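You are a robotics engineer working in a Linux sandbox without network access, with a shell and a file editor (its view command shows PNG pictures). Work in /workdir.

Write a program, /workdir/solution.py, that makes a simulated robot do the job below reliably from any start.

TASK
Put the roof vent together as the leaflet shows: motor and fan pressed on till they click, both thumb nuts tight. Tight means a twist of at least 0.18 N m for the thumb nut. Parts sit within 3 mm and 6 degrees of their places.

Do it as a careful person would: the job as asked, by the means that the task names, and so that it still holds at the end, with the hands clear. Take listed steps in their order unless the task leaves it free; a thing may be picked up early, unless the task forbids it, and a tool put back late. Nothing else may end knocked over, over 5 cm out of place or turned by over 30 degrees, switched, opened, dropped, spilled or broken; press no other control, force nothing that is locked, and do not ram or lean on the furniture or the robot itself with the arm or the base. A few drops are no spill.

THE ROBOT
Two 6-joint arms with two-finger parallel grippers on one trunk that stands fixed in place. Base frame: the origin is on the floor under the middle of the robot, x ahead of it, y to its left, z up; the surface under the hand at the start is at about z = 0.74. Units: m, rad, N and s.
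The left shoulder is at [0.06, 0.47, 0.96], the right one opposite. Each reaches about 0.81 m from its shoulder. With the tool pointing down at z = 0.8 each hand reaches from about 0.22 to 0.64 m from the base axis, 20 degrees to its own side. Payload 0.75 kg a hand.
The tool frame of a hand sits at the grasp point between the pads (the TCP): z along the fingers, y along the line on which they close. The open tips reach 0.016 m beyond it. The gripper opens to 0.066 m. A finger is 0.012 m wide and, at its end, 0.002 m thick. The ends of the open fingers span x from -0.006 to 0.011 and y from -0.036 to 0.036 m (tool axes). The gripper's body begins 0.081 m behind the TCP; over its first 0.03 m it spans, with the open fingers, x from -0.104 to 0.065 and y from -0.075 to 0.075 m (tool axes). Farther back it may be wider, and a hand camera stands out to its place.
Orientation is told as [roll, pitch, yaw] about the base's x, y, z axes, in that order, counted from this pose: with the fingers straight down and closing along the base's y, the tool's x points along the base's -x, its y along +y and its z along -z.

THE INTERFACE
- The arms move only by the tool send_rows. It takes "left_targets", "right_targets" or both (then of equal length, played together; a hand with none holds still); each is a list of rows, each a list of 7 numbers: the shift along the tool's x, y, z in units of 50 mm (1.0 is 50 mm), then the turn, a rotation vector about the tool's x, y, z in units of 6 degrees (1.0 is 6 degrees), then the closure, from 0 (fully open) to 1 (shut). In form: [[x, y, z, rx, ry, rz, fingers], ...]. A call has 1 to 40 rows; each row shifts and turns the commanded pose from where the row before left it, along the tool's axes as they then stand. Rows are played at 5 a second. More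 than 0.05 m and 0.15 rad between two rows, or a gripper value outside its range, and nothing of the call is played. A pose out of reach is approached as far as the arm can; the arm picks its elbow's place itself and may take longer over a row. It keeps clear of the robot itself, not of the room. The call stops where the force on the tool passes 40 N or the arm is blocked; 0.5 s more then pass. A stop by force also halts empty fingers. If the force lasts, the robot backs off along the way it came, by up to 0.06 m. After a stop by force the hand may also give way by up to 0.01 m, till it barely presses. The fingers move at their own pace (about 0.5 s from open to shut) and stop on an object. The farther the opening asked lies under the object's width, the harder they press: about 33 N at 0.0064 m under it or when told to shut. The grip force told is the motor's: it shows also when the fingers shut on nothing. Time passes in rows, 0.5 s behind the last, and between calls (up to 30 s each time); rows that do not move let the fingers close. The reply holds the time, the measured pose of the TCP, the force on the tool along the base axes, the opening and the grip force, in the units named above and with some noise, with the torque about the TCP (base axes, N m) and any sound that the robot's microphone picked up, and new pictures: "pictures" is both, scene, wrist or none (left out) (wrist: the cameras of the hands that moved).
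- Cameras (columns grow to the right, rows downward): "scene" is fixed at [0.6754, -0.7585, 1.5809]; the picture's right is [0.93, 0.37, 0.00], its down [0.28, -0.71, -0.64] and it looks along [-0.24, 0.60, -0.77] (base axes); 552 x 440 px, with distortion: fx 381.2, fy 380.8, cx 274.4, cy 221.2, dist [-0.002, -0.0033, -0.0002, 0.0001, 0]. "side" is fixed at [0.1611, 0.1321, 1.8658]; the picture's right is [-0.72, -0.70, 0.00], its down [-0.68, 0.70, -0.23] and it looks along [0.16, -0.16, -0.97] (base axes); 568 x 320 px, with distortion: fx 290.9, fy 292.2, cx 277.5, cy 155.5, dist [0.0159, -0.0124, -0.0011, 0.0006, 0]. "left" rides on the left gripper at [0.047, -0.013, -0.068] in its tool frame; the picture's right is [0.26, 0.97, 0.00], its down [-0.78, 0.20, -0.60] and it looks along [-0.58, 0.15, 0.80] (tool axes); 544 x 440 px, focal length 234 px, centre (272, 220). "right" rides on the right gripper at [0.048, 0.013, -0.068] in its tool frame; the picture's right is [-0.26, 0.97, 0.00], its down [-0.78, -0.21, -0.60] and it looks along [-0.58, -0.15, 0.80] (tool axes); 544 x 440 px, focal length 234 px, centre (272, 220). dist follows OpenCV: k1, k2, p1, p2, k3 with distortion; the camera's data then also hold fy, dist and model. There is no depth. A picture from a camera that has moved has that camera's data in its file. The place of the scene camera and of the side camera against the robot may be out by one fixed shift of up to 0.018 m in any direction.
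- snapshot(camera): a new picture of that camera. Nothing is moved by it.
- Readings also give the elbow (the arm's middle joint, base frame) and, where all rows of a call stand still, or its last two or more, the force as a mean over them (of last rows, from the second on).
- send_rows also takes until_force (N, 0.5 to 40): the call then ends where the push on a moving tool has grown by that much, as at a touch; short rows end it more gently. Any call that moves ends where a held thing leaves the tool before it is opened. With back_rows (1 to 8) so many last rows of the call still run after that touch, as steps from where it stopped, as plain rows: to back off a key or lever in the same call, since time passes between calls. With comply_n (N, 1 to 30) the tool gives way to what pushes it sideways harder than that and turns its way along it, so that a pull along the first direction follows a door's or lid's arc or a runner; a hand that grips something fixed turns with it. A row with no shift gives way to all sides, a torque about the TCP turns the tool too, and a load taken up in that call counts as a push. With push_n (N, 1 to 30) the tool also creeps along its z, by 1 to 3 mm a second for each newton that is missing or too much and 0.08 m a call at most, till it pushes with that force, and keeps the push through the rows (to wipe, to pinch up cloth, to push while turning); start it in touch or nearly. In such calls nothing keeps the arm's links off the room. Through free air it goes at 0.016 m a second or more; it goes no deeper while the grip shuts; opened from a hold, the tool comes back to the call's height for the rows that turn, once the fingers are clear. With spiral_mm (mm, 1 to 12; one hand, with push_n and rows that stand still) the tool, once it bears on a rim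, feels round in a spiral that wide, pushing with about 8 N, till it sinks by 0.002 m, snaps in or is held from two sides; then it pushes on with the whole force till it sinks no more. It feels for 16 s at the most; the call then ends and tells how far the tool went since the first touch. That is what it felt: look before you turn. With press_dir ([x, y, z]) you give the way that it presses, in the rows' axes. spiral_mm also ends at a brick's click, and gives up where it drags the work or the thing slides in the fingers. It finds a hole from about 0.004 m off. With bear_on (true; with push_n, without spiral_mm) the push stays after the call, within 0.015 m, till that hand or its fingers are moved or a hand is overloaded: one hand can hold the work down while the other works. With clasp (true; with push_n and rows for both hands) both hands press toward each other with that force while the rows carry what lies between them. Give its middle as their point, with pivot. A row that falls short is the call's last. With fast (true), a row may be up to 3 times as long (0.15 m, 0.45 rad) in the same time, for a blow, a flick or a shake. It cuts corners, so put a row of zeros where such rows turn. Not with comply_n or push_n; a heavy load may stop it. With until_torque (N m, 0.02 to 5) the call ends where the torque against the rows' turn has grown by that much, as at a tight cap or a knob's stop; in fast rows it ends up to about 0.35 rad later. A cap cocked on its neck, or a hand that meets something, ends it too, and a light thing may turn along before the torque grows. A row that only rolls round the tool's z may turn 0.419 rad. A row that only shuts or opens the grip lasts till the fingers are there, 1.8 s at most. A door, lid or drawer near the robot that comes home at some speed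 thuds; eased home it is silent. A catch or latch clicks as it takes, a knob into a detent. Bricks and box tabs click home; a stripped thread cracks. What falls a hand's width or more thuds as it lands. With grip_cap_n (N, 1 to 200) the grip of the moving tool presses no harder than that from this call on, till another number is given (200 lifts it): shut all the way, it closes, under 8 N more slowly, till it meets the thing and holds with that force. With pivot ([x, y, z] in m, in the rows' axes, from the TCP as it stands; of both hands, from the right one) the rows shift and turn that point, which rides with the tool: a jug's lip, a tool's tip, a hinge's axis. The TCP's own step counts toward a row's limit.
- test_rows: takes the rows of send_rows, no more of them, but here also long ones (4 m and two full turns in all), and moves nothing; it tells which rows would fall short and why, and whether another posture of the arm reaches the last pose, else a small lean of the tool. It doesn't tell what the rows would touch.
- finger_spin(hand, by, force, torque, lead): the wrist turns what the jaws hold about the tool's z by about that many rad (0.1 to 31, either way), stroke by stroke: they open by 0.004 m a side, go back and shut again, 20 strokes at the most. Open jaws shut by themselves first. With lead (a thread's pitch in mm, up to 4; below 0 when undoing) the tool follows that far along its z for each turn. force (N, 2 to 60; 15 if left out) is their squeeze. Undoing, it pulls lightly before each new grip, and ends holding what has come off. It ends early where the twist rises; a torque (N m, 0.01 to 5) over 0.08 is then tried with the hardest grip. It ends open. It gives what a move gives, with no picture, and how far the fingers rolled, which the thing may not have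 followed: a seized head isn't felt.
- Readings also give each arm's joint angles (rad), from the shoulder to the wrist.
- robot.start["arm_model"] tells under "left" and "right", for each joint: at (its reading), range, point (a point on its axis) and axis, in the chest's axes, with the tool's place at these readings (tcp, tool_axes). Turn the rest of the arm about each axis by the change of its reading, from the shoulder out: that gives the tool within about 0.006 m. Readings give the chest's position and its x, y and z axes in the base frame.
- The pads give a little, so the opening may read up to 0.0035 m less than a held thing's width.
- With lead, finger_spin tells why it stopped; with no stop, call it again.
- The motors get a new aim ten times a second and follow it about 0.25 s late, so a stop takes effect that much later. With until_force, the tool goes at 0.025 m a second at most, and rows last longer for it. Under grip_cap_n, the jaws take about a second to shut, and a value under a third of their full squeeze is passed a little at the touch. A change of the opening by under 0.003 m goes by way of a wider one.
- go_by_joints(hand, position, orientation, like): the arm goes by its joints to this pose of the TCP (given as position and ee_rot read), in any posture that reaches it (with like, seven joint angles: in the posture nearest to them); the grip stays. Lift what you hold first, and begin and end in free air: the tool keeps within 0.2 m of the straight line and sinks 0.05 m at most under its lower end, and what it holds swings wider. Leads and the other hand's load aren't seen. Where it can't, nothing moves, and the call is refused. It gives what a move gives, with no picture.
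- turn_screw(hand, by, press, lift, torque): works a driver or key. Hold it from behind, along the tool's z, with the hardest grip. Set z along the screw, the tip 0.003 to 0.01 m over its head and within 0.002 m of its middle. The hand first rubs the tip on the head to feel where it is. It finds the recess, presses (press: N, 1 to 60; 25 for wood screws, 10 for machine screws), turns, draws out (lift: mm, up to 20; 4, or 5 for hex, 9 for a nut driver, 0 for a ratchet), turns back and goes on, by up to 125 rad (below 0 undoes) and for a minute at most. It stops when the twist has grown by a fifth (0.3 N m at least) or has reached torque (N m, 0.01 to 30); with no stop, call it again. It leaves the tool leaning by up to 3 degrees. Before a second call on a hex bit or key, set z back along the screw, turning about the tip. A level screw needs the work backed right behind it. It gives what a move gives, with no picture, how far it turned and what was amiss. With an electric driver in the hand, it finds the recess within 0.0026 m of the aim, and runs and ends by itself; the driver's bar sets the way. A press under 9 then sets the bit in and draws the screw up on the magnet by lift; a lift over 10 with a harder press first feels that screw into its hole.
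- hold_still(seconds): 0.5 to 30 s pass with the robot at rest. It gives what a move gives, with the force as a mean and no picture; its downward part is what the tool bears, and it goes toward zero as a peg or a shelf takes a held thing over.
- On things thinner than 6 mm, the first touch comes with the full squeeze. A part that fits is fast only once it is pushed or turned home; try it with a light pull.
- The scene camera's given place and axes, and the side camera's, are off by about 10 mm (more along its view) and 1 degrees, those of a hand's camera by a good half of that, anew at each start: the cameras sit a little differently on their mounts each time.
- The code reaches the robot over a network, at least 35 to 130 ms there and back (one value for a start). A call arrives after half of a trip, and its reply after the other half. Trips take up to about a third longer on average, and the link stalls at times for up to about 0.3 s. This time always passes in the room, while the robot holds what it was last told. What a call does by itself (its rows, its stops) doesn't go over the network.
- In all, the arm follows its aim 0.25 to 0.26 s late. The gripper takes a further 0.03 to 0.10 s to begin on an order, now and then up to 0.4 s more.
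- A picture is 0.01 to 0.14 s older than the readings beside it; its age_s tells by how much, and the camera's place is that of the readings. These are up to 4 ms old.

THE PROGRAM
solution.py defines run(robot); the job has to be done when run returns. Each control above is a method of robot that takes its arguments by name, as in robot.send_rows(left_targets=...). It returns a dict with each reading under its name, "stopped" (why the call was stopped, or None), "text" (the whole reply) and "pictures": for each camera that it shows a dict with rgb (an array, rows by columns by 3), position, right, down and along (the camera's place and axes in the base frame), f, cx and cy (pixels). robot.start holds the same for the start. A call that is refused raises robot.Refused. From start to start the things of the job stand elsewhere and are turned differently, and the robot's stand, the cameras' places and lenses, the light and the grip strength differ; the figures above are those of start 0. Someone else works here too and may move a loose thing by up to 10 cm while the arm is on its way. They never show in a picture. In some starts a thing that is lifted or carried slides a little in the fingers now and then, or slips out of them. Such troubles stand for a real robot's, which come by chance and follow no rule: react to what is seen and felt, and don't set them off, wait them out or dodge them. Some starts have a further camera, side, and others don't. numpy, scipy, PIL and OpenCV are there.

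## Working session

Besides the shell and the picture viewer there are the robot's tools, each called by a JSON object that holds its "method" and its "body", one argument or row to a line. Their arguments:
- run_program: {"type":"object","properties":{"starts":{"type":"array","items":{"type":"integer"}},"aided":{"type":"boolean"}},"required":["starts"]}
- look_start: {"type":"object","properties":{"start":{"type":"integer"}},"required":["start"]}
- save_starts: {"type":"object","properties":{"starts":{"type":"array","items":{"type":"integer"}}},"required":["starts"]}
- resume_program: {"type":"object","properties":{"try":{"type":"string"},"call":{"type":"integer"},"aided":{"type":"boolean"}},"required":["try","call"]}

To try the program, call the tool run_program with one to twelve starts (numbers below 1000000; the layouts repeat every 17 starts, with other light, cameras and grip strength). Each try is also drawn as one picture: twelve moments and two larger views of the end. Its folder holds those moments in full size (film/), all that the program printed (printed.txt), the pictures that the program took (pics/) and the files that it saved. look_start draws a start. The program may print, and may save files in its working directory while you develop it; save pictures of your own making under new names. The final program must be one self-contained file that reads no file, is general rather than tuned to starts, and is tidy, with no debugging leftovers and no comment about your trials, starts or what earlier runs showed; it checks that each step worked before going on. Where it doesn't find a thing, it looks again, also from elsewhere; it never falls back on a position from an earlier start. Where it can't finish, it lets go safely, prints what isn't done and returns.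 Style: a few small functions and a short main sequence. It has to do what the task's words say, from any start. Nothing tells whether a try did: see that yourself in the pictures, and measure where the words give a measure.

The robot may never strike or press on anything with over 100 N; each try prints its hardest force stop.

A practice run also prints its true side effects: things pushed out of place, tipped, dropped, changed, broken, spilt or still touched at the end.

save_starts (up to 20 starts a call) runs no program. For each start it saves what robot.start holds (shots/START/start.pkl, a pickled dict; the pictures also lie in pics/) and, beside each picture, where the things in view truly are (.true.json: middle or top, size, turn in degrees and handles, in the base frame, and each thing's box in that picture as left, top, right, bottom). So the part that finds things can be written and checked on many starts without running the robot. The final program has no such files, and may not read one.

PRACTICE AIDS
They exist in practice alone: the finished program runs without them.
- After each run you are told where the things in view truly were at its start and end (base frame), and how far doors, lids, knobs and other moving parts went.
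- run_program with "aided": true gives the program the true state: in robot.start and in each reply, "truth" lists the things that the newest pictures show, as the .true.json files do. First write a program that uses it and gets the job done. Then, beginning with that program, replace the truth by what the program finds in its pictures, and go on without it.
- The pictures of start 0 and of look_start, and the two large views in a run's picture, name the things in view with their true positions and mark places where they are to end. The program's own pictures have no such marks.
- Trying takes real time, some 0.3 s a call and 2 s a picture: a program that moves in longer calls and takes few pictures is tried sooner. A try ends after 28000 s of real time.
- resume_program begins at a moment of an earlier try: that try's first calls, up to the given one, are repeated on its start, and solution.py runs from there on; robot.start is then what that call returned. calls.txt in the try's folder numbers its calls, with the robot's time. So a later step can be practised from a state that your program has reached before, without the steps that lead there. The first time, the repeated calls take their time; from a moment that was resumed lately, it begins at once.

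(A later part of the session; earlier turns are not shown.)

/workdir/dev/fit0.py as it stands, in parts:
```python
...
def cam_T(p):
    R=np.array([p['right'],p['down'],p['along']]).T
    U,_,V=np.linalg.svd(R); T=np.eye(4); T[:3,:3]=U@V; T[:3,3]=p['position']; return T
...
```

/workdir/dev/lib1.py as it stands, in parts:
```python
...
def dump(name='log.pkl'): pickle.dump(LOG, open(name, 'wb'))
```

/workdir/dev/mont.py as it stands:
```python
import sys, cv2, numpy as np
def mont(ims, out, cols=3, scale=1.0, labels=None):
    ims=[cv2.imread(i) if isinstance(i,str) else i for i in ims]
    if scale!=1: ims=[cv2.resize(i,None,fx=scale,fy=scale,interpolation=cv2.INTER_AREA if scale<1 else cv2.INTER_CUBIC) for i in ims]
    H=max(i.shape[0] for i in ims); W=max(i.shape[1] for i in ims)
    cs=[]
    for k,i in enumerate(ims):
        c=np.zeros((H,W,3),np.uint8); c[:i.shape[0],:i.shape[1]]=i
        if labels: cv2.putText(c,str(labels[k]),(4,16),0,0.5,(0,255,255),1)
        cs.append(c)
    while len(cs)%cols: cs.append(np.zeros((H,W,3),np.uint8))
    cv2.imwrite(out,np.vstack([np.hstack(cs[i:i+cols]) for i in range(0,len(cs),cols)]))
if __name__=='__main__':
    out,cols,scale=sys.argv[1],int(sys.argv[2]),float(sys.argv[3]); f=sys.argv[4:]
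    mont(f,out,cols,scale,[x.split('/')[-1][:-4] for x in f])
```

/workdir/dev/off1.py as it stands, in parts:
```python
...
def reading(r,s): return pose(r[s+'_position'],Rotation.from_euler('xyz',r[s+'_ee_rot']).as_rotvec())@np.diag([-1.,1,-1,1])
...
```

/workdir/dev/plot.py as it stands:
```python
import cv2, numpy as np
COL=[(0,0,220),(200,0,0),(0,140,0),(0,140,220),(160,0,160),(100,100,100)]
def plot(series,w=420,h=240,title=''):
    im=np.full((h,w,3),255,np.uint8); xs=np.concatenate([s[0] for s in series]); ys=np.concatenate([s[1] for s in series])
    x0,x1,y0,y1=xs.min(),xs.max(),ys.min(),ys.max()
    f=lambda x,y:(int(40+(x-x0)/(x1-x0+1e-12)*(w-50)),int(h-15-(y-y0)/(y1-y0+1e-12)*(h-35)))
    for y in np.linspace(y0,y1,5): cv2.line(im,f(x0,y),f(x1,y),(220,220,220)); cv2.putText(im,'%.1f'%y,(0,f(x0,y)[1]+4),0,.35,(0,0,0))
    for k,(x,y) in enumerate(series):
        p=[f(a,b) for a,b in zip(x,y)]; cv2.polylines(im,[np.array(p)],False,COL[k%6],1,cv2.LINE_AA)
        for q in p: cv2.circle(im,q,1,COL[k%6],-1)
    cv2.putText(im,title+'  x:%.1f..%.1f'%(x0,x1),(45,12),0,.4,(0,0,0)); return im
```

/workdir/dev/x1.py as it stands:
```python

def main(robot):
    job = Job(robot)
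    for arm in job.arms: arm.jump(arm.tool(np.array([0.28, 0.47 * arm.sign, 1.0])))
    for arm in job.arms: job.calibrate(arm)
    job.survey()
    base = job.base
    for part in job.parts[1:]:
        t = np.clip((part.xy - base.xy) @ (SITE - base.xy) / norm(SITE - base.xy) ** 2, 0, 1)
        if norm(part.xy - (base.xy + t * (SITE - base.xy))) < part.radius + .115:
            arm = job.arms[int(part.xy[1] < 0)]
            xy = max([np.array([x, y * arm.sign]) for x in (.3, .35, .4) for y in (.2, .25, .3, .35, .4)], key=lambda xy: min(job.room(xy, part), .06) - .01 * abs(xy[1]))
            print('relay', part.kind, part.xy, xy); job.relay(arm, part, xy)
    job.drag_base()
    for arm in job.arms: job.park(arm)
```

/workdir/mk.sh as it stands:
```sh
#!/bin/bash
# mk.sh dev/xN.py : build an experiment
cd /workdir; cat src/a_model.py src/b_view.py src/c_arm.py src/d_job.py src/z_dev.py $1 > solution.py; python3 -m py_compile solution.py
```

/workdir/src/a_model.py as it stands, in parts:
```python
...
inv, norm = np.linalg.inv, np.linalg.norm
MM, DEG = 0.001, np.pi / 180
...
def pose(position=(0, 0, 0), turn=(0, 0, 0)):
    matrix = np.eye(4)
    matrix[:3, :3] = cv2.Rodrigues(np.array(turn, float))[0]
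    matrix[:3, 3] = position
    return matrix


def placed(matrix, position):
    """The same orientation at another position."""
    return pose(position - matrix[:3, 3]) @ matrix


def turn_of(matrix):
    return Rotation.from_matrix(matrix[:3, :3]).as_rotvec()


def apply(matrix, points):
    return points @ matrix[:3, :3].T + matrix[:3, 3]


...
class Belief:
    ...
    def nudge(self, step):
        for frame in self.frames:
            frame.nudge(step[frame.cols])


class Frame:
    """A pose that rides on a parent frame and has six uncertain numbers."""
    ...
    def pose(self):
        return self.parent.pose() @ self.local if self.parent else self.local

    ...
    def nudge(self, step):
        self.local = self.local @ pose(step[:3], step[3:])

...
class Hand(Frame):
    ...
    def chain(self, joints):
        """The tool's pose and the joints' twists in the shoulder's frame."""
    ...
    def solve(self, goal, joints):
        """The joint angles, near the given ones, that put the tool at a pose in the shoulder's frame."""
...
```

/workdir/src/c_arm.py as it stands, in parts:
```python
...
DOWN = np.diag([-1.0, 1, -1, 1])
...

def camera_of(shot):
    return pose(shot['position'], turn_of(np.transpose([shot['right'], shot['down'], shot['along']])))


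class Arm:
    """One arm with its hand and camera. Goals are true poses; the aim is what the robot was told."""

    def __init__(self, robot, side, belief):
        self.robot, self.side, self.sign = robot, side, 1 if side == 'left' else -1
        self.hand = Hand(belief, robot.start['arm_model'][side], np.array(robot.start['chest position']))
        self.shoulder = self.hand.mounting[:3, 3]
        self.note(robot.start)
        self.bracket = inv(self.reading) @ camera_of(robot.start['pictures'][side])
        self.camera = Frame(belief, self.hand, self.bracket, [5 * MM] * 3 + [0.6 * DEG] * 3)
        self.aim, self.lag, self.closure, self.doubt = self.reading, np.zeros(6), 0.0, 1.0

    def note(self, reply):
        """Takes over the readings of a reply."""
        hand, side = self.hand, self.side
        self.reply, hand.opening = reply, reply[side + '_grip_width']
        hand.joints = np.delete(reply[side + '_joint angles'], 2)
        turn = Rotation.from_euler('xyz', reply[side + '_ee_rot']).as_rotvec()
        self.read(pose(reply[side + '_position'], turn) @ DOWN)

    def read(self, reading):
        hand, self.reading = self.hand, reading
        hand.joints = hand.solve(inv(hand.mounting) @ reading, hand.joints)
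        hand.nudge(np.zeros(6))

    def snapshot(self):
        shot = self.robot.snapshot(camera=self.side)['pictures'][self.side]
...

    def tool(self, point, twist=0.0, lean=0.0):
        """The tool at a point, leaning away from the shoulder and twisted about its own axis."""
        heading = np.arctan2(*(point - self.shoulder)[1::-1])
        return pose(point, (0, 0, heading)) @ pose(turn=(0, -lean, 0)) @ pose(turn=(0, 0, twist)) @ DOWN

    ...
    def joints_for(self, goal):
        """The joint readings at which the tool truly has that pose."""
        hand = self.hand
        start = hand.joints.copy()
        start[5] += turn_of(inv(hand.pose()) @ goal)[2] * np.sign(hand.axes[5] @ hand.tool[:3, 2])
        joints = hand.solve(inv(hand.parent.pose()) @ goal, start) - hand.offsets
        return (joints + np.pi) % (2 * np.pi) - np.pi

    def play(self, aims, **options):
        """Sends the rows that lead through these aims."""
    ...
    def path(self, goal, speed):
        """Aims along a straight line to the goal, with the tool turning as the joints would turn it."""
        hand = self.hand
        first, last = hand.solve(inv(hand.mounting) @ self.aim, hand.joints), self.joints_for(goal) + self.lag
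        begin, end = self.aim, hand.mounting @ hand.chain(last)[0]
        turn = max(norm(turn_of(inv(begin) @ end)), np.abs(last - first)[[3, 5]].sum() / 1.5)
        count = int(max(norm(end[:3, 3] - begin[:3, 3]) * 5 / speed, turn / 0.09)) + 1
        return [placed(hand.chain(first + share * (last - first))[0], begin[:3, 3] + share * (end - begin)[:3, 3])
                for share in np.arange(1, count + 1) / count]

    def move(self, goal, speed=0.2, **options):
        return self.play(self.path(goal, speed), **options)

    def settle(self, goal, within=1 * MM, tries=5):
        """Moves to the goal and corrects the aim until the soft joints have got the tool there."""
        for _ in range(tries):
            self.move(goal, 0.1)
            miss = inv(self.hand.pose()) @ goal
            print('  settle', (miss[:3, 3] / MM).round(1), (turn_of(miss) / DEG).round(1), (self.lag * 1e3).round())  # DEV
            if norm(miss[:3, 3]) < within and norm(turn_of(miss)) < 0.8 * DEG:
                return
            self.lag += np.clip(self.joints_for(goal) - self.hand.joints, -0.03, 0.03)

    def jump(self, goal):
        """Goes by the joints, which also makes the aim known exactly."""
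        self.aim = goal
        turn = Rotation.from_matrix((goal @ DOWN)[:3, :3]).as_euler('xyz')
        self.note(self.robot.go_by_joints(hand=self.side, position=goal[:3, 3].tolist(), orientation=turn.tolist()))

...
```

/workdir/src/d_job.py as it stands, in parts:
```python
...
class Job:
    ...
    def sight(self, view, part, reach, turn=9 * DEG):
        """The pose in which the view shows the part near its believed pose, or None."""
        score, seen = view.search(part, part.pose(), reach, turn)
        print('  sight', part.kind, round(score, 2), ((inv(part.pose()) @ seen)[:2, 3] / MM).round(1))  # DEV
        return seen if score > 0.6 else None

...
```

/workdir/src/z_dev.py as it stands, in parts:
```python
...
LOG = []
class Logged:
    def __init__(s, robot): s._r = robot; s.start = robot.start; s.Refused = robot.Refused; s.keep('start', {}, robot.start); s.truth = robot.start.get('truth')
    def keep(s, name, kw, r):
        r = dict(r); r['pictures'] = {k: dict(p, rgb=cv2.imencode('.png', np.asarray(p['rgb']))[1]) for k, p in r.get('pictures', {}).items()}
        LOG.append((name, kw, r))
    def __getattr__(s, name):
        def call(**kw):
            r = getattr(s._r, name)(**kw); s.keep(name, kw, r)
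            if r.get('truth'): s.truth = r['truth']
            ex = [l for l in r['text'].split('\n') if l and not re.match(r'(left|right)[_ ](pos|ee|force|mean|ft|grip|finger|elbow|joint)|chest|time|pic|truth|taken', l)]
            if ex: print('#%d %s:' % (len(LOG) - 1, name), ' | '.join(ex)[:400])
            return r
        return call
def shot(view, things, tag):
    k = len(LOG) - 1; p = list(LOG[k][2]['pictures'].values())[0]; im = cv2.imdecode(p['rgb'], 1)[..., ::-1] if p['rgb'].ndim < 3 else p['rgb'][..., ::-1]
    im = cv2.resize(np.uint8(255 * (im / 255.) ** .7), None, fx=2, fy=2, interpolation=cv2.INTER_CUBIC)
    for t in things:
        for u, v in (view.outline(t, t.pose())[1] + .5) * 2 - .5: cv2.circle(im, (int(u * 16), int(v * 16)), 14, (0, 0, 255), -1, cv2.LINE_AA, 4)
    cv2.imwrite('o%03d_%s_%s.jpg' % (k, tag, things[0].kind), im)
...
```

{"method": "run_program", "body": {
  "starts": [5],
  "aided": true
}}

```text
start 5: the program crashed; ended at 104 s after 85 calls; force stops 0; side effects: none; picture: runs/010_start5/film.png
truly, at the start (base frame, m): vent base middle [0.519, -0.019, 0.794], turned -165.0 degrees; fly screen middle [0.438, 0.193, 0.749], turned -88.0 degrees; vent dome middle [0.457, -0.359, 0.765], turned 1.0 degrees; spacer middle [0.296, 0.159, 0.76], turned 115.0 degrees; spacer middle [0.287, -0.288, 0.76], turned -175.0 degrees; fan motor middle [0.337, 0.033, 0.76], turned 142.0 degrees; fan middle [0.384, 0.355, 0.753], turned 59.0 degrees; thumb nut middle [0.356, -0.093, 0.747], turned -136.0 degrees; thumb nut middle [0.315, -0.146, 0.747], turned -150.0 degrees
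truly, at the end (base frame, m): vent base middle [0.519, -0.019, 0.794], turned -165.0 degrees; fly screen middle [0.438, 0.193, 0.749], turned -88.0 degrees; vent dome middle [0.457, -0.359, 0.765], turned 1.0 degrees; spacer middle [0.296, 0.159, 0.76], turned 115.0 degrees; spacer middle [0.287, -0.288, 0.76], turned -175.0 degrees; fan motor middle [0.301, 0.244, 0.76], turned 157.0 degrees; fan middle [0.384, 0.355, 0.753], turned 59.0 degrees; thumb nut middle [0.356, -0.093, 0.747], turned -136.0 degrees; thumb nut middle [0.315, -0.146, 0.747], turned -150.0 degrees; leaflet middle [0.782, 0.003, 0.873], turned -83.0 degrees
36  -0.083]
  found fan 0.93 [0.385 0.361]
  found motor 0.92 [0.341 0.041]
  found nut 0.91 [ 0.308 -0.14 ]
  found dome 0.89 [ 0.441 -0.345]
  found spacer 0.86 [ 0.271 -0.281]
relay motor [0.34135189 0.04067087] [0.3  0.25]
  settle [-2.4 -1.9 -3.7] [ 0.2 -0.6  0.1] [0. 0. 0. 0. 0. 0.]
  sight motor 0.64 [-5.  -0.4]
  settle [-2.6 -2.1 -4.1] [-0.  -0.7  0.5] [0. 0. 0. 0. 0. 0.]
  settle [-3.7 -1.6 -4. ] [ 0.1 -0.9  0.2] [ 4. -4. -7. -4.  0. -2.]
  settle [ 0.1 -0.  -0.9] [ 0.3 -0.1 -0.2] [  6.  -8. -15.  -6.  -3.  -4.]
  sight motor 0.63 [ 0.2 -0.6]
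  settle [3.2 0.4 2.1] [ 0.1  0.6 -0.1] [  6.  -8. -15.  -6.  -3.  -4.]
  settle [ 2.   0.9 -0.2] [-0.1  0.4 -0.1] [ 5. -9. -5. -0. -3. -7.]
  settle [-1.9  0.1 -2.9] [ 0.  -0.2 -0. ] [  4. -11.  -1.  -0.   2.  -6.]
  settle [-3.  -0.1 -1.3] [ 0.2 -0.8 -0.1] [  3. -14.  -7.  -1.   6.  -6.]
  settle [ 0.2  0.8 -1. ] [ 0.   0.1 -0.4] [  2. -17.  -7.  -2.  -6.  -5.]
  sight motor 0.7 [-0.4  0.2]
  width 0.0347
  sight motor 0.72 [-0.8 -0.8]
  held [ 1.9 -1.6 27. ] [ 0.1 -0.6] z 0.2
  sight motor 0.72 [0. 0.]
  held [ 1.9 -1.6 27.2] [ 0.3 -0.7] z 23.9
  settle [3.7 1.3 4.3] [-0.3  0.9 -0.2] [  0. -18.  -7.  -1.  -2.  -0.]
  settle [-0.  -0.5 -0. ] [ 0.2 -0.1  0.4] [ 0. -6. -5. -3.  1.  5.]
  sight motor 0.73 [0. 0.]
  held [ 1.9 -1.6 27. ] [ 0.3 -0.7] z 1.3
relay nut [ 0.35955711 -0.08323089] [ 0.35 -0.2 ]
  settle [ 0.9 -0.8 -3.8] [ 0.3 -0.   0.1] [0. 0. 0. 0. 0. 0.]
  sight nut 0.64 [-4.8 -3.3]
  settle [ 0.8 -2.4 -3.5] [0.4 0.1 0.2] [0. 0. 0. 0. 0. 0.]
  settle [-0.2 -3.3 -3.7] [ 0.7 -0.3  0.2] [-1. -4. -6. -5.  5.  6.]
  settle [-0.3 -3.8 -3.7] [ 0.7 -0.3  0.1] [ -3.  -9. -11.  -3.   2.   6.]
  settle [ 0.  -0.9 -2.8] [ 0.1 -0.1  0.1] [ -5. -14. -18.  -1.  -1.   5.]
  sight nut 0.58 [0.4 0.2]
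Traceback (most recent call last):
  File "solution.py", line 731, in run
    try: main(Logged(robot))
         ~~~~^^^^^^^^^^^^^^^
  File "solution.py", line 745, in main
    print('relay', part.kind, part.xy, xy); job.relay(arm, part, xy)
                                            ~~~~~~~~~^^^^^^^^^^^^^^^
  File "solution.py", line 681, in relay
    self.pick(arm, part, lean)
    ~~~~~~~~~^^^^^^^^^^^^^^^^^
  File "solution.py", line 654, in pick
    raise Trouble('not seen')
<run_path>.Trouble: not seen
```

```bash
cd /workdir/dev && python3 - <<'EOF'
from off1 import *
for run in ('007_start7','008_start5'):
  L=pickle.load(open(f'/workdir/runs/{run}/log.pkl','rb'))
  for s in('left',):
    R=[l['r'] for l in L if s in l['r']['pictures']]
    C=[inv(reading(r,s))@cam_T(r['pictures'][s]) for r in R]
    for c,r in list(zip(C,R))[:14]: print((c[:3,3]*1e3).round(1),(turn_of(inv(C[1])@c)*1e3).round(1),r[s+'_joint angles'],r['pictures'][s].get('age_s'))
EOF
cd ../runs/010_start5; ls *.jpg; python3 - <<'EOF'
import sys,glob,cv2; sys.path.insert(0,'/workdir/dev')
from mont import mont
f=sorted(glob.glob('o*.jpg')); mont([cv2.imread(x)[150:600,330:780] for x in f],'/workdir/view/m.png',4,.85,f)
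EOF
```

```text
[ 47.5 -11.1 -67.5] [-1.   0.6  0.9] [0.92, 0.358, 0.0, 1.201, 0.002, 1.606, 0.915] 0.052
[ 49.1 -12.4 -67.5] [-0. -0.  0.] [1.063, 0.553, 0.0, 1.306, -0.11, 1.147, -0.251] 0.053
[ 47.6 -11.  -67.4] [0.  0.  0.6] [1.171, 0.417, 0.0, 1.396, -0.321, 1.393, 1.295] 0.041
[ 49.  -12.6 -67.7] [-1.6  2.3 -1. ] [1.07, 0.464, 0.0, 1.321, -0.075, 1.215, -0.084] 0.03
[ 48.7 -13.2 -68.2] [-0.5  0.2 -0.1] [0.253, 0.367, 0.0, 1.19, 0.398, 1.613, -1.892] 0.029
[ 47.  -11.5 -67.6] [-1.2  2.  -0.6] [1.035, 0.82, 0.0, 0.415, -0.106, 1.997, 1.325] 0.042
[ 48.8 -12.4 -67.7] [-0.2  0.3 -1. ] [0.723, 0.473, 0.0, 1.206, 0.11, 1.34, -0.813] 0.037
[ 49.1 -12.4 -68.3] [-0.3  1.3 -0.6] [0.702, 0.592, 0.0, 0.951, 0.206, 1.346, -0.862] 0.047
[ 48.8 -11.6 -67.5] [-1.1  1.2  0. ] [1.124, 0.447, 0.0, 1.306, -0.154, 1.257, 0.539] 0.025
[ 46.5 -11.8 -67.2] [-1.9  2.1 -0.1] [1.044, 0.408, 0.0, 1.347, 0.051, 1.435, 1.868] 0.036
[ 48.9 -12.8 -67.4] [-1.2  0.9  0.2] [0.826, 0.6, 0.0, 0.792, -0.094, 1.789, -0.986] 0.025
[ 49.  -12.  -68.2] [-0.7  1.5 -1.5] [0.335, 0.445, 0.0, 1.529, 0.548, 1.225, -1.066] 0.041
[ 48.6 -11.5 -67.9] [-1.   1.2  0.3] [0.744, 0.457, 0.0, 1.395, -0.012, 1.115, -0.012] 0.044
[ 48.6 -13.3 -67.3] [-0.9 -0.4 -1.5] [0.82, 0.74, 0.0, 0.906, 0.208, 1.723, -1.333] 0.032
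[ 47.5 -11.4 -67.5] [-0.2  0.8  1. ] [1.063, 0.347, 0.0, 1.077, 0.002, 1.738, 1.058] 0.117
[ 48.3 -11.8 -67.8] [0. 0. 0.] [0.826, 0.093, 0.0, 1.637, -0.014, 1.068, 0.047] 0.128
[ 47.4 -11.3 -67.7] [0.1 1.6 0.9] [0.831, 0.653, 0.0, 1.007, -0.005, 1.311, 0.913] 0.126
[ 48.8 -12.2 -67.9] [-0.3 -0.8 -0.5] [0.778, 0.504, 0.0, 1.33, 0.01, 1.063, -0.538] 0.113
[ 48.2 -11.5 -67.6] [-0.2  0.8  0.2] [1.021, 0.093, 0.0, 1.595, -0.002, 1.454, 0.408] 0.112
[ 47.7 -11.1 -67.8] [1.  2.2 0.4] [0.703, 0.162, 0.0, 1.543, -0.002, 1.264, 0.41] 0.135
[ 47.8 -11.5 -67.7] [-0.5  1.4  0.8] [0.613, 0.312, 0.0, 1.485, -0.024, 0.913, 0.421] 0.125
[ 47.4 -11.3 -67.6] [-0.6  1.8  1.4] [0.12, 0.112, 0.0, 1.738, 0.009, 0.955, 0.038] 0.104
[ 47.5 -11.3 -67.7] [-0.5  0.2  1. ] [0.108, -0.058, 0.0, 1.81, 0.017, 1.306, 0.028] 0.128
[ 47.3 -11.3 -67.6] [-0.   0.6  0.1] [0.154, -0.103, 0.0, 1.852, 0.028, 1.653, 0.03] 0.118
o052_pick_motor.jpg
o056_pick_motor.jpg
o062_pick_motor.jpg
o064_held_motor.jpg
o068_held_motor.jpg
o072_held_motor.jpg
o080_pick_nut.jpg
```

View /workdir/view/m.png

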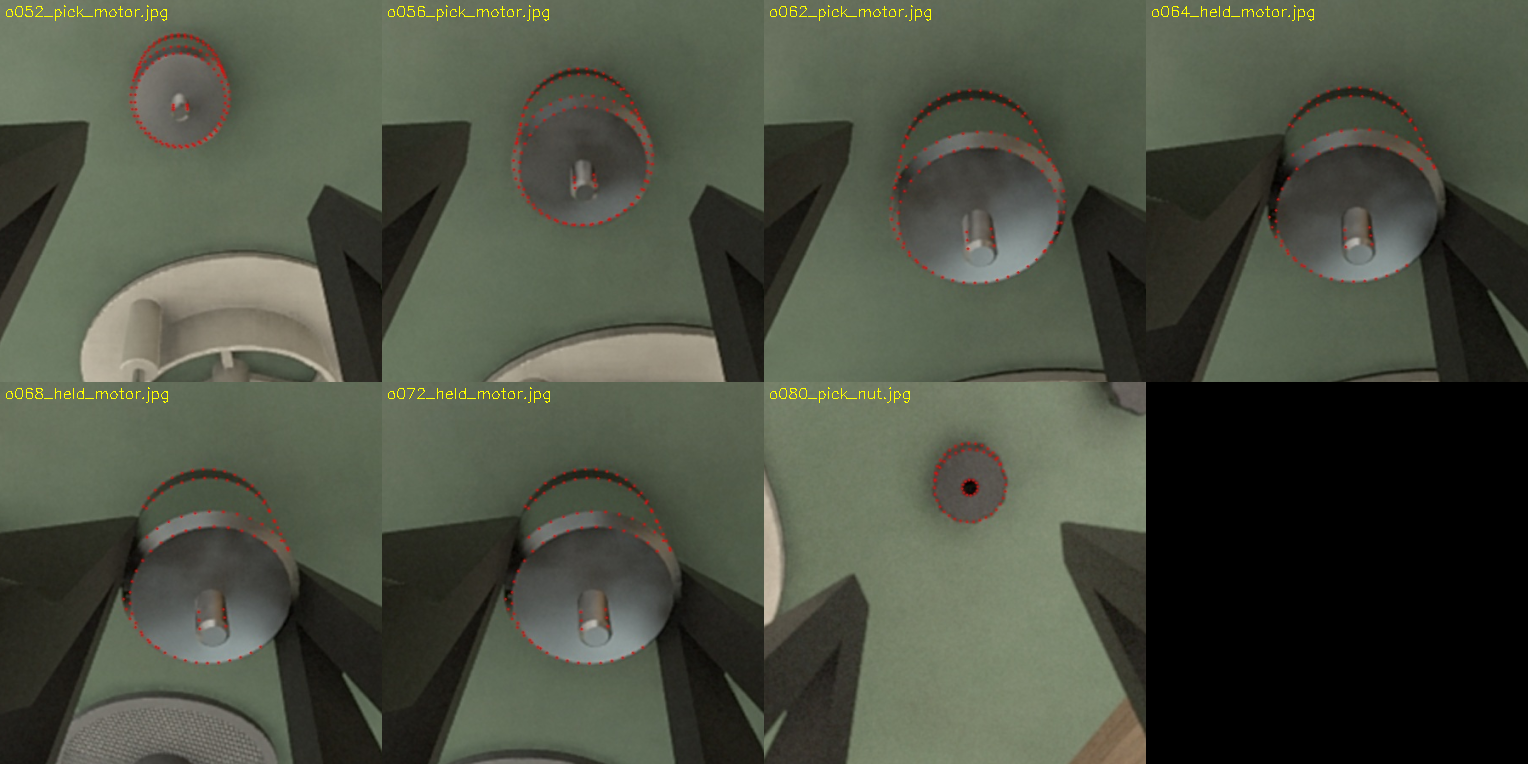

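```bash
cd /workdir/src && python3 - <<'EOF'
s=open('c_arm.py').read()
a=s.index("        hand, side = self.hand, self.side\n        self.reply"); b=s.index("    def tool(")
s=s[:a]+'''        hand, side = self.hand, self.side
        turn = Rotation.from_euler('xyz', reply[side + '_ee_rot']).as_rotvec()
        self.reply, self.reading = reply, pose(reply[side + '_position'], turn) @ DOWN
        hand.joints = hand.solve(inv(hand.mounting) @ self.reading, np.delete(reply[side + '_joint angles'], 2))
        hand.opening = reply[side + '_grip_width']
        hand.nudge(np.zeros(6))

    def snapshot(self):
        self.play([self.aim], pictures='wrist')
        return self.reply['pictures'][self.side]

'''+s[b:]
s=s.replace("""        self.bracket = inv(self.reading) @ camera_of(robot.start['pictures'][side])
        self.camera = Frame(belief, self.hand, self.bracket, [5 * MM] * 3 + [0.6 * DEG] * 3)
""","""        shot = robot.start['pictures'][side]
        camera = pose(shot['position'], turn_of(np.transpose([shot['right'], shot['down'], shot['along']])))
        self.camera = Frame(belief, self.hand, inv(self.reading) @ camera, [5 * MM] * 3 + [0.6 * DEG] * 3)
""")
a=s.index("def camera_of"); b=s.index("class Arm:"); s=s[:a]+s[b:]
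open('c_arm.py','w').write(s)
EOF
cat > ../dev/x2.py <<'EOF'

def main(robot):
    job = Job(robot); rec = []
    for arm in job.arms: arm.jump(arm.tool(np.array([0.28, 0.47 * arm.sign, 1.0])))
    arm = job.arms[0]; h = arm.hand
    G = arm.tool(np.array([0.35, 0.0, 0.93])); arm.jump(G); q0 = arm.joints_for(G)
    def cmd(q, still=0):
        arm.play([h.mounting @ h.chain(q)[0]] * (1 + still)); rec.append((arm.reply['time_s'], q - q0, h.joints - q0))
    for k in range(6): cmd(q0)
    for j in (0, 1, 2, 4, 3):
        for d in list(range(0, 16, 3)) + list(range(15, -16, -3)) + list(range(-15, 1, 3)):
            cmd(q0 + np.eye(6)[j] * d * 1e-3)
    pickle.dump(rec, open('rec.pkl', 'wb'))
EOF
../mk.sh dev/x2.py
```

```text
(no output)
```

{"method": "run_program", "body": {
  "starts": [5,9],
  "aided": true
}}

```text
start 5: the program ran to its end; ended at 98 s after 124 calls; force stops 0; side effects: none; picture: runs/011_start5/film.png
truly, at the start (base frame, m): vent base middle [0.519, -0.019, 0.794], turned -165.0 degrees; fly screen middle [0.438, 0.193, 0.749], turned -88.0 degrees; vent dome middle [0.457, -0.359, 0.765], turned 1.0 degrees; spacer middle [0.296, 0.159, 0.76], turned 115.0 degrees; spacer middle [0.287, -0.288, 0.76], turned -175.0 degrees; fan motor middle [0.337, 0.033, 0.76], turned 142.0 degrees; fan middle [0.384, 0.355, 0.753], turned 59.0 degrees; thumb nut middle [0.356, -0.093, 0.747], turned -136.0 degrees; thumb nut middle [0.315, -0.146, 0.747], turned -150.0 degrees
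truly, at the end (base frame, m): vent base middle [0.519, -0.019, 0.794], turned -165.0 degrees; fly screen middle [0.438, 0.193, 0.749], turned -88.0 degrees; vent dome middle [0.457, -0.359, 0.765], turned 1.0 degrees; spacer middle [0.296, 0.159, 0.76], turned 115.0 degrees; spacer middle [0.287, -0.288, 0.76], turned -175.0 degrees; fan motor middle [0.337, 0.033, 0.76], turned 142.0 degrees; fan middle [0.384, 0.355, 0.753], turned 59.0 degrees; thumb nut middle [0.356, -0.093, 0.747], turned -136.0 degrees; thumb nut middle [0.315, -0.146, 0.747], turned -150.0 degrees; leaflet middle [0.782, 0.003, 0.873], turned -83.0 degrees

start 9: the program ran to its end; ended at 104 s after 124 calls; force stops 0; side effects: none; picture: runs/011_start9/film.png
truly, at the start (base frame, m): vent base middle [0.471, 0.001, 0.794], turned -115.0 degrees; fly screen middle [0.557, 0.252, 0.749], turned 93.0 degrees; vent dome middle [0.556, -0.353, 0.765], turned -29.0 degrees; spacer middle [0.435, -0.17, 0.76], turned -90.0 degrees; spacer middle [0.308, -0.049, 0.76], turned -176.0 degrees; fan motor middle [0.284, 0.007, 0.76], turned 159.0 degrees; fan middle [0.4, 0.253, 0.753], turned 20.0 degrees; thumb nut middle [0.33, -0.312, 0.747], turned -55.0 degrees; thumb nut middle [0.364, -0.251, 0.747], turned -175.0 degrees
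truly, at the end (base frame, m): vent base middle [0.471, 0.001, 0.794], turned -115.0 degrees; fly screen middle [0.557, 0.252, 0.749], turned 93.0 degrees; vent dome middle [0.556, -0.353, 0.765], turned -29.0 degrees; spacer middle [0.435, -0.17, 0.76], turned -90.0 degrees; spacer middle [0.308, -0.049, 0.76], turned -176.0 degrees; fan motor middle [0.284, 0.007, 0.76], turned 159.0 degrees; fan middle [0.4, 0.253, 0.753], turned 20.0 degrees; thumb nut middle [0.33, -0.312, 0.747], turned -55.0 degrees; thumb nut middle [0.364, -0.251, 0.747], turned -175.0 degrees; leaflet middle [0.773, 0.059, 0.873], turned -98.0 degrees
```

```bash
cd /workdir/dev && python3 - <<'EOF'
import pickle,numpy as np,glob
from plot import plot
from mont import mont
ims=[]
for f in sorted(glob.glob('../runs/011_*/rec.pkl')):
    R=pickle.load(open(f,'rb')); c=np.array([r[1] for r in R])*1e3; q=np.array([r[2] for r in R])*1e3; k=np.arange(len(R))
    for j in range(6): ims.append(plot([(k,c[:,j]),(k,q[:,j])],530,190,'j%d'%j))
mont(ims,'../view/m.png',3)
EOF
```

```text
(no output)
```

View /workdir/view/m.png

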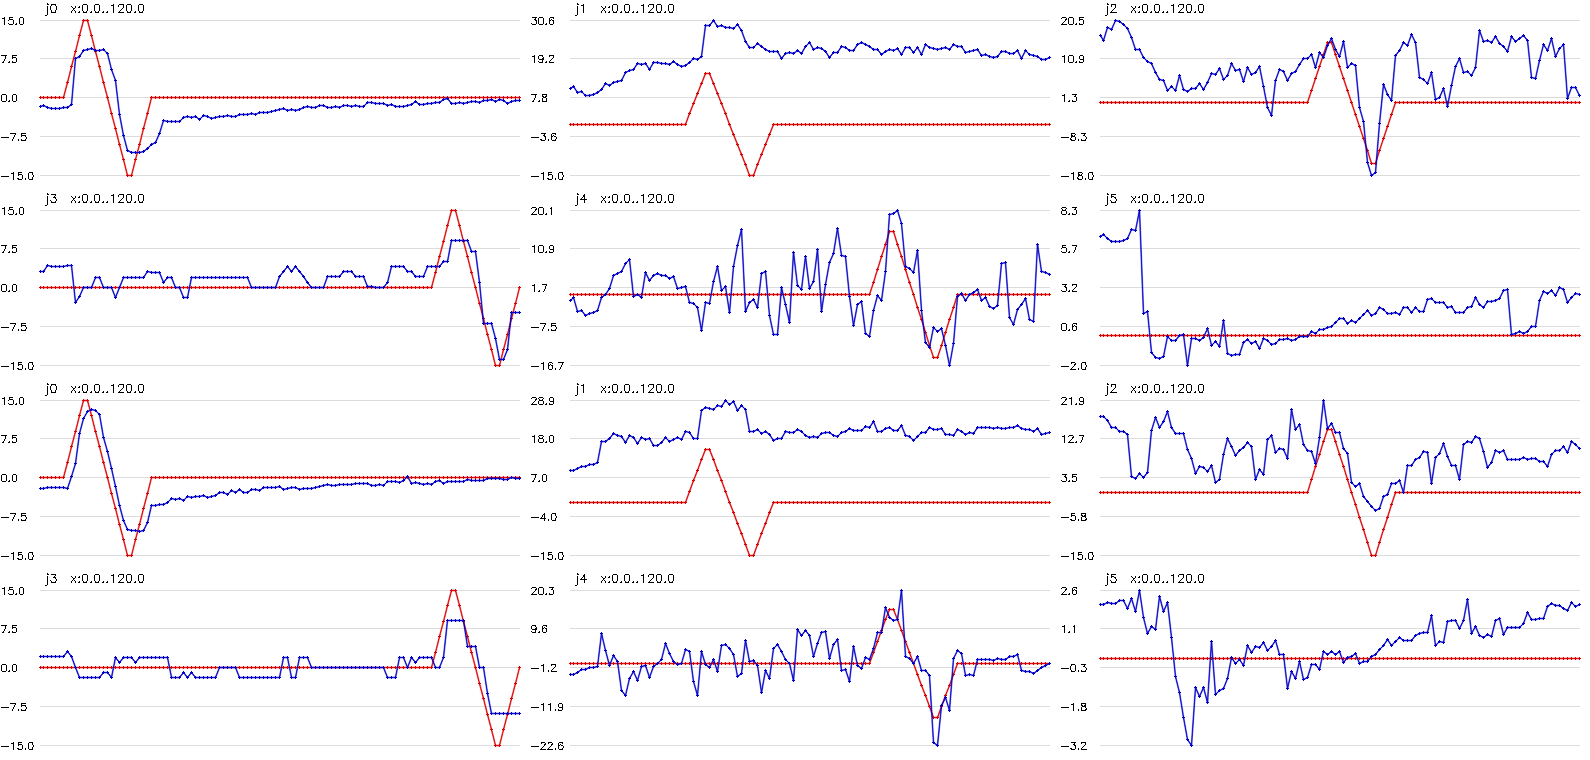

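```bash
cd /workdir
cd src && python3 - <<'EOF'
s=open('c_arm.py').read()
s=s.replace("self.aim, self.lag, self.closure, self.doubt = self.reading, np.zeros(6), 0.0, 1.0","self.aim, self.lag, self.closure, self.doubt = self.reading, np.array([0, 0, 6 * MM, 0, 0, 0]), 0.0, 1.0")
s=s.replace("""        first, last = hand.solve(inv(hand.mounting) @ self.aim, hand.joints), self.joints_for(goal) + self.lag
""","""        goal = placed(pose(turn=self.lag[3:]) @ goal, goal[:3, 3] + self.lag[:3])
        first, last = hand.solve(inv(hand.mounting) @ self.aim, hand.joints), self.joints_for(goal)
""")
a=s.index("    def settle("); b=s.index("    def jump(")
s=s[:a]+'''    def settle(self, goal, within=1 * MM, tries=8, point=np.zeros(3)):
        """Moves to the goal and corrects the aim until the soft joints have got that point of the tool there."""
        for _ in range(tries):
            self.move(goal, 0.1)
            here = self.hand.pose()
            miss, turn = apply(goal, point) - apply(here, point), turn_of(goal @ inv(here))
            note('  settle', (miss / MM).round(1), (turn / DEG).round(1), (self.lag * 1e3).round())  # DEV
            if norm(miss * [1, 1, 0.6]) < within and norm(turn) < 1.2 * DEG:
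                return
            self.lag += np.clip(np.r_[0.9 * miss, 0.4 * turn], -0.01, 0.01)

'''+s[b:]
open('c_arm.py','w').write(s)
s=open('d_job.py').read()
s=s.replace("return seen if score > 0.6 else None","return seen if score > 0.45 else None").replace("print('  ","note('  ")
open('d_job.py','w').write(s)
s=open('z_dev.py').read()
s=s.replace("class Logged:","""NOTES = open('notes.txt', 'w')
def note(*a): print('#%d' % (len(LOG) - 1), *a, file=NOTES, flush=True)
class Logged:""").replace("if ex: print('#%d %s:' % (len(LOG) - 1, name), ' | '.join(ex)[:400])","if ex: note(name, ' | '.join(ex)[:600])")
s=s.replace("    try: main(Logged(robot))\n","    import traceback\n    try: main(Logged(robot))\n    except Exception: note(traceback.format_exc()); print(traceback.format_exc()[-300:])\n")
open('z_dev.py','w').write(s)
EOF
../mk.sh dev/x1.py
```

```text
(no output)
```

{"method": "run_program", "body": {
  "starts": [5],
  "aided": true
}}

```text
start 5: the program ran to its end; ended at 175 s after 130 calls; force stops 0; side effects: none; picture: runs/012_start5/film.png
truly, at the start (base frame, m): vent base middle [0.519, -0.019, 0.794], turned -165.0 degrees; fly screen middle [0.438, 0.193, 0.749], turned -88.0 degrees; vent dome middle [0.457, -0.359, 0.765], turned 1.0 degrees; spacer middle [0.296, 0.159, 0.76], turned 115.0 degrees; spacer middle [0.287, -0.288, 0.76], turned -175.0 degrees; fan motor middle [0.337, 0.033, 0.76], turned 142.0 degrees; fan middle [0.384, 0.355, 0.753], turned 59.0 degrees; thumb nut middle [0.356, -0.093, 0.747], turned -136.0 degrees; thumb nut middle [0.315, -0.146, 0.747], turned -150.0 degrees
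truly, at the end (base frame, m): vent base middle [0.395, -0.005, 0.794], turned -118.0 degrees; fly screen middle [0.438, 0.193, 0.749], turned -88.0 degrees; vent dome middle [0.457, -0.359, 0.765], turned 1.0 degrees; spacer middle [0.296, 0.159, 0.76], turned 115.0 degrees; spacer middle [0.287, -0.288, 0.76], turned -175.0 degrees; fan motor middle [0.302, 0.252, 0.76], turned 157.0 degrees; fan middle [0.384, 0.355, 0.753], turned 59.0 degrees; thumb nut middle [0.352, -0.2, 0.747], turned -144.0 degrees; thumb nut middle [0.315, -0.146, 0.747], turned -150.0 degrees
relay motor [0.33569328 0.03303228] [0.3  0.25]
relay nut [ 0.35511929 -0.09248308] [ 0.35 -0.2 ]
```

```bash
cd /workdir; cut -c1-150 runs/012_start5/notes.txt | tail -75
```

```text
#25   calibrate 0.79 [0.8 0.9]
#27   calibrate 0.83 [ 0.1 -2.9]
#47   found screen 1.04 [0.434 0.193]
#47   found spacer 0.94 [0.294 0.158]
#47   found dome 0.94 [ 0.448 -0.352]
#47   found nut 0.94 [ 0.355 -0.092]
#47   found motor 0.93 [0.336 0.033]
#47   found fan 0.92 [0.379 0.355]
#47   found nut 0.91 [ 0.311 -0.145]
#47   found spacer 0.87 [ 0.278 -0.285]
#50   settle [ 0.7 -0.8 -0.6] [-0.8 -0.4 -0. ] [0. 0. 6. 0. 0. 0.]
#51   sight motor 0.59 [-0.3  0.8]
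#52   settle [ 0.9 -2.2 -1.6] [-0.5 -0.4 -0.1] [0. 0. 6. 0. 0. 0.]
#53   sight motor 0.59 [-0.4  0.2]
#54   settle [ 1.4 -2.3 -0. ] [-0.5 -0.6 -0.2] [0. 0. 6. 0. 0. 0.]
#55   settle [ 1.  -2.5  1.9] [-0.6 -0.4 -0.2] [ 1. -2.  6. -4. -4. -1.]
#56   settle [ 0.5 -1.7  0.8] [-0.8 -0.5 -0.2] [ 2. -4.  8. -8. -7. -3.]
#57   settle [-0.2 -0.8  0.6] [-0.5 -0.3 -0.3] [  3.  -6.   8. -14. -10.  -4.]
#58   sight motor 0.71 [ 0.4 -0.2]
#59   width 0.0347
#60   sight motor 0.72 [ 0.5 -0.6]
#60   held [ 1.7 -1.6 27.1] [-0.1  0. ] z -0.2
#64   sight motor 0.72 [0. 0.]
#64   held [ 1.7 -1.5 27.2] [-0.1 -0.1] z 28.6
#65   settle [ 2.3  5.2 -9.3] [0.4 0.3 0.1] [  3.  -6.   8. -14. -10.  -4.]
#66   settle [ 1.9  2.8 -0. ] [0.5 0.4 0.1] [  5.  -1.   0. -10.  -8.  -3.]
#67   settle [ 1.6 -2.1  2.3] [-0.1 -0.3  0.2] [ 6.  1.  0. -7. -6. -2.]
#68   settle [ 0.6 -1.2  1.5] [-0.3 -0.5  0.2] [ 8. -1.  2. -8. -8. -1.]
#70   sight motor 0.72 [-0. -0.]
#70   held [ 1.8 -1.7 27.1] [-0.2  0.3] z -0.2
#77   settle [1.5 0.5 0.2] [ 0.5 -0.5 -0.2] [0. 0. 6. 0. 0. 0.]
#78   sight nut 0.66 [-2.6 -0.3]
#79   settle [ 0.8  0.8 -3.4] [ 0.4 -0.4 -0.3] [0. 0. 6. 0. 0. 0.]
#80   sight nut 0.59 [-0.1  0.5]
#81   settle [ 1.8  0.4 -2.5] [ 0.6 -0.5 -0.3] [0. 0. 6. 0. 0. 0.]
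#82   settle [ 1.  -0.6 -0.3] [ 0.1 -0.2 -0.3] [ 2.  0.  4.  4. -3. -2.]
#83   settle [ 0.4  0.2 -0.2] [ 0.1 -0.2 -0.2] [ 3. -0.  3.  5. -5. -4.]
#84   sight nut 0.58 [0. 0.]
#85   width 0.0264
#86   sight nut 0.58 [ 0. -0.]
#86   held [ 0.3 -0.8 20.6] [-0.6  1.1] z 0.3
#90   sight nut 0.64 [0.4 0. ]
#90   held [ 0.2 -0.6 20.2] [-1.2  1.5] z 24.0
#91   settle [ 0.   1.5 -3.4] [0.2 0.1 0.3] [ 3. -0.  3.  5. -5. -4.]
#92   settle [0.8 2.  1.5] [ 0.3 -0.1  0.3] [ 3.  1.  0.  6. -4. -2.]
#93   settle [1.  2.1 2. ] [ 0.3 -0.1  0.2] [ 3.  3.  2.  9. -5.  0.]
#94   settle [1.4 1.  1.6] [ 0.3 -0.6  0.1] [ 4.  5.  4. 11. -6.  2.]
#96   sight nut 0.56 [-0.  0.]
#96   held [ 0.3 -0.3 19.8] [-1.5  1.6] z 0.4
#102   settle [-2.1 -1.1  8.9] [ 0.4 -0.5 -0.2] [ 4.  5.  4. 11. -6.  2.]
#103   sight base 0.76 [-0.5  1.5]
#104   settle [-2.5 -2.8 -0.3] [ 0.3 -0.   0. ] [ 4.  5.  4. 11. -6.  2.]
#105   settle [ 1.6  0.1 10.1] [ 0.6 -0.7  0. ] [ 2.  2.  3. 13. -6.  2.]
#106   settle [ 2.7  1.8 10.6] [ 0.9 -1.   0.1] [  3.   2.  12.  17. -11.   2.]
#107   settle [2.1 1.3 3. ] [ 1.  -1.   0.1] [  6.   4.  22.  23. -18.   3.]
#108   settle [-0.8 -0.9 -0.9] [ 0.6 -0.4  0.1] [  8.   5.  25.  30. -25.   3.]
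#109   sight base 0.74 [ 0.6 -1.7]
#110   settle [ -3.2  -4.5 -14.7] [-0.8  0.8 -0.1] [  8.   5.  25.  30. -25.   3.]
#111   settle [-1.7 -0.2 -5.3] [-0.5  0.4 -0.2] [  5.   1.  15.  24. -19.   2.]
#112   settle [-0.2  1.2  0.7] [-0.4  0.3 -0.2] [  3.   1.  10.  21. -16.   1.]
#113   settle [0.8 3.3 2.5] [ 0.4 -0.1 -0.2] [  3.   2.  11.  18. -14.  -0.]
#114   settle [-1.3  1.2  0.1] [ 0.2 -0.1  0.1] [  4.   5.  13.  21. -15.  -2.]
#115   settle [-1.3  0.4 -0.6] [ 0.1 -0.1  0.1] [  3.   6.  13.  23. -15.  -1.]
#116   settle [-1.2 -1.6 -0.3] [-0.1  0.1  0.2] [  2.   6.  12.  24. -16.  -1.]
#117   settle [0.3 0.1 3.7] [ 0.1 -0.1  0.1] [  0.   5.  12.  23. -15.   1.]
#118   sight base 0.7 [ 1.1 -1.1]
#119   width 0.0182
#120   sight base 0.65 [-0.1  0.4]
#120   held [-81.1   0.1  47.4] [ 0.7 -0.7] z -0.3
#121   drag [7.0, 6.3, 2.2] 0.0182
#122   drag [6.7, 4.8, 1.5] 0.0186
#123   drag [7.5, 4.8, 1.6] 0.0184
#124   drag [6.8, 5.9, 1.1] 0.0182
#125   sight base 0.33 [4.2 0.8]
#125   held [-81.1   0.1  47.4] [ 0.7 -0.7] z 3.0
```

```bash
cd /workdir/runs/012_start5; python3 - <<'EOF'
import sys,glob,cv2; sys.path.insert(0,'/workdir/dev')
from mont import mont
f=sorted(glob.glob('o*base.jpg'))[-3:]; g=sorted(glob.glob('o*nut.jpg'))[2:5]
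mont([cv2.resize(cv2.imread(x),None,fx=.5,fy=.5) for x in f]+[cv2.resize(cv2.imread(x)[270:490,410:682],None,fx=2,fy=2) for x in g],'/workdir/view/m.png',3,1,f+g)
EOF
```

```text
(no output)
```

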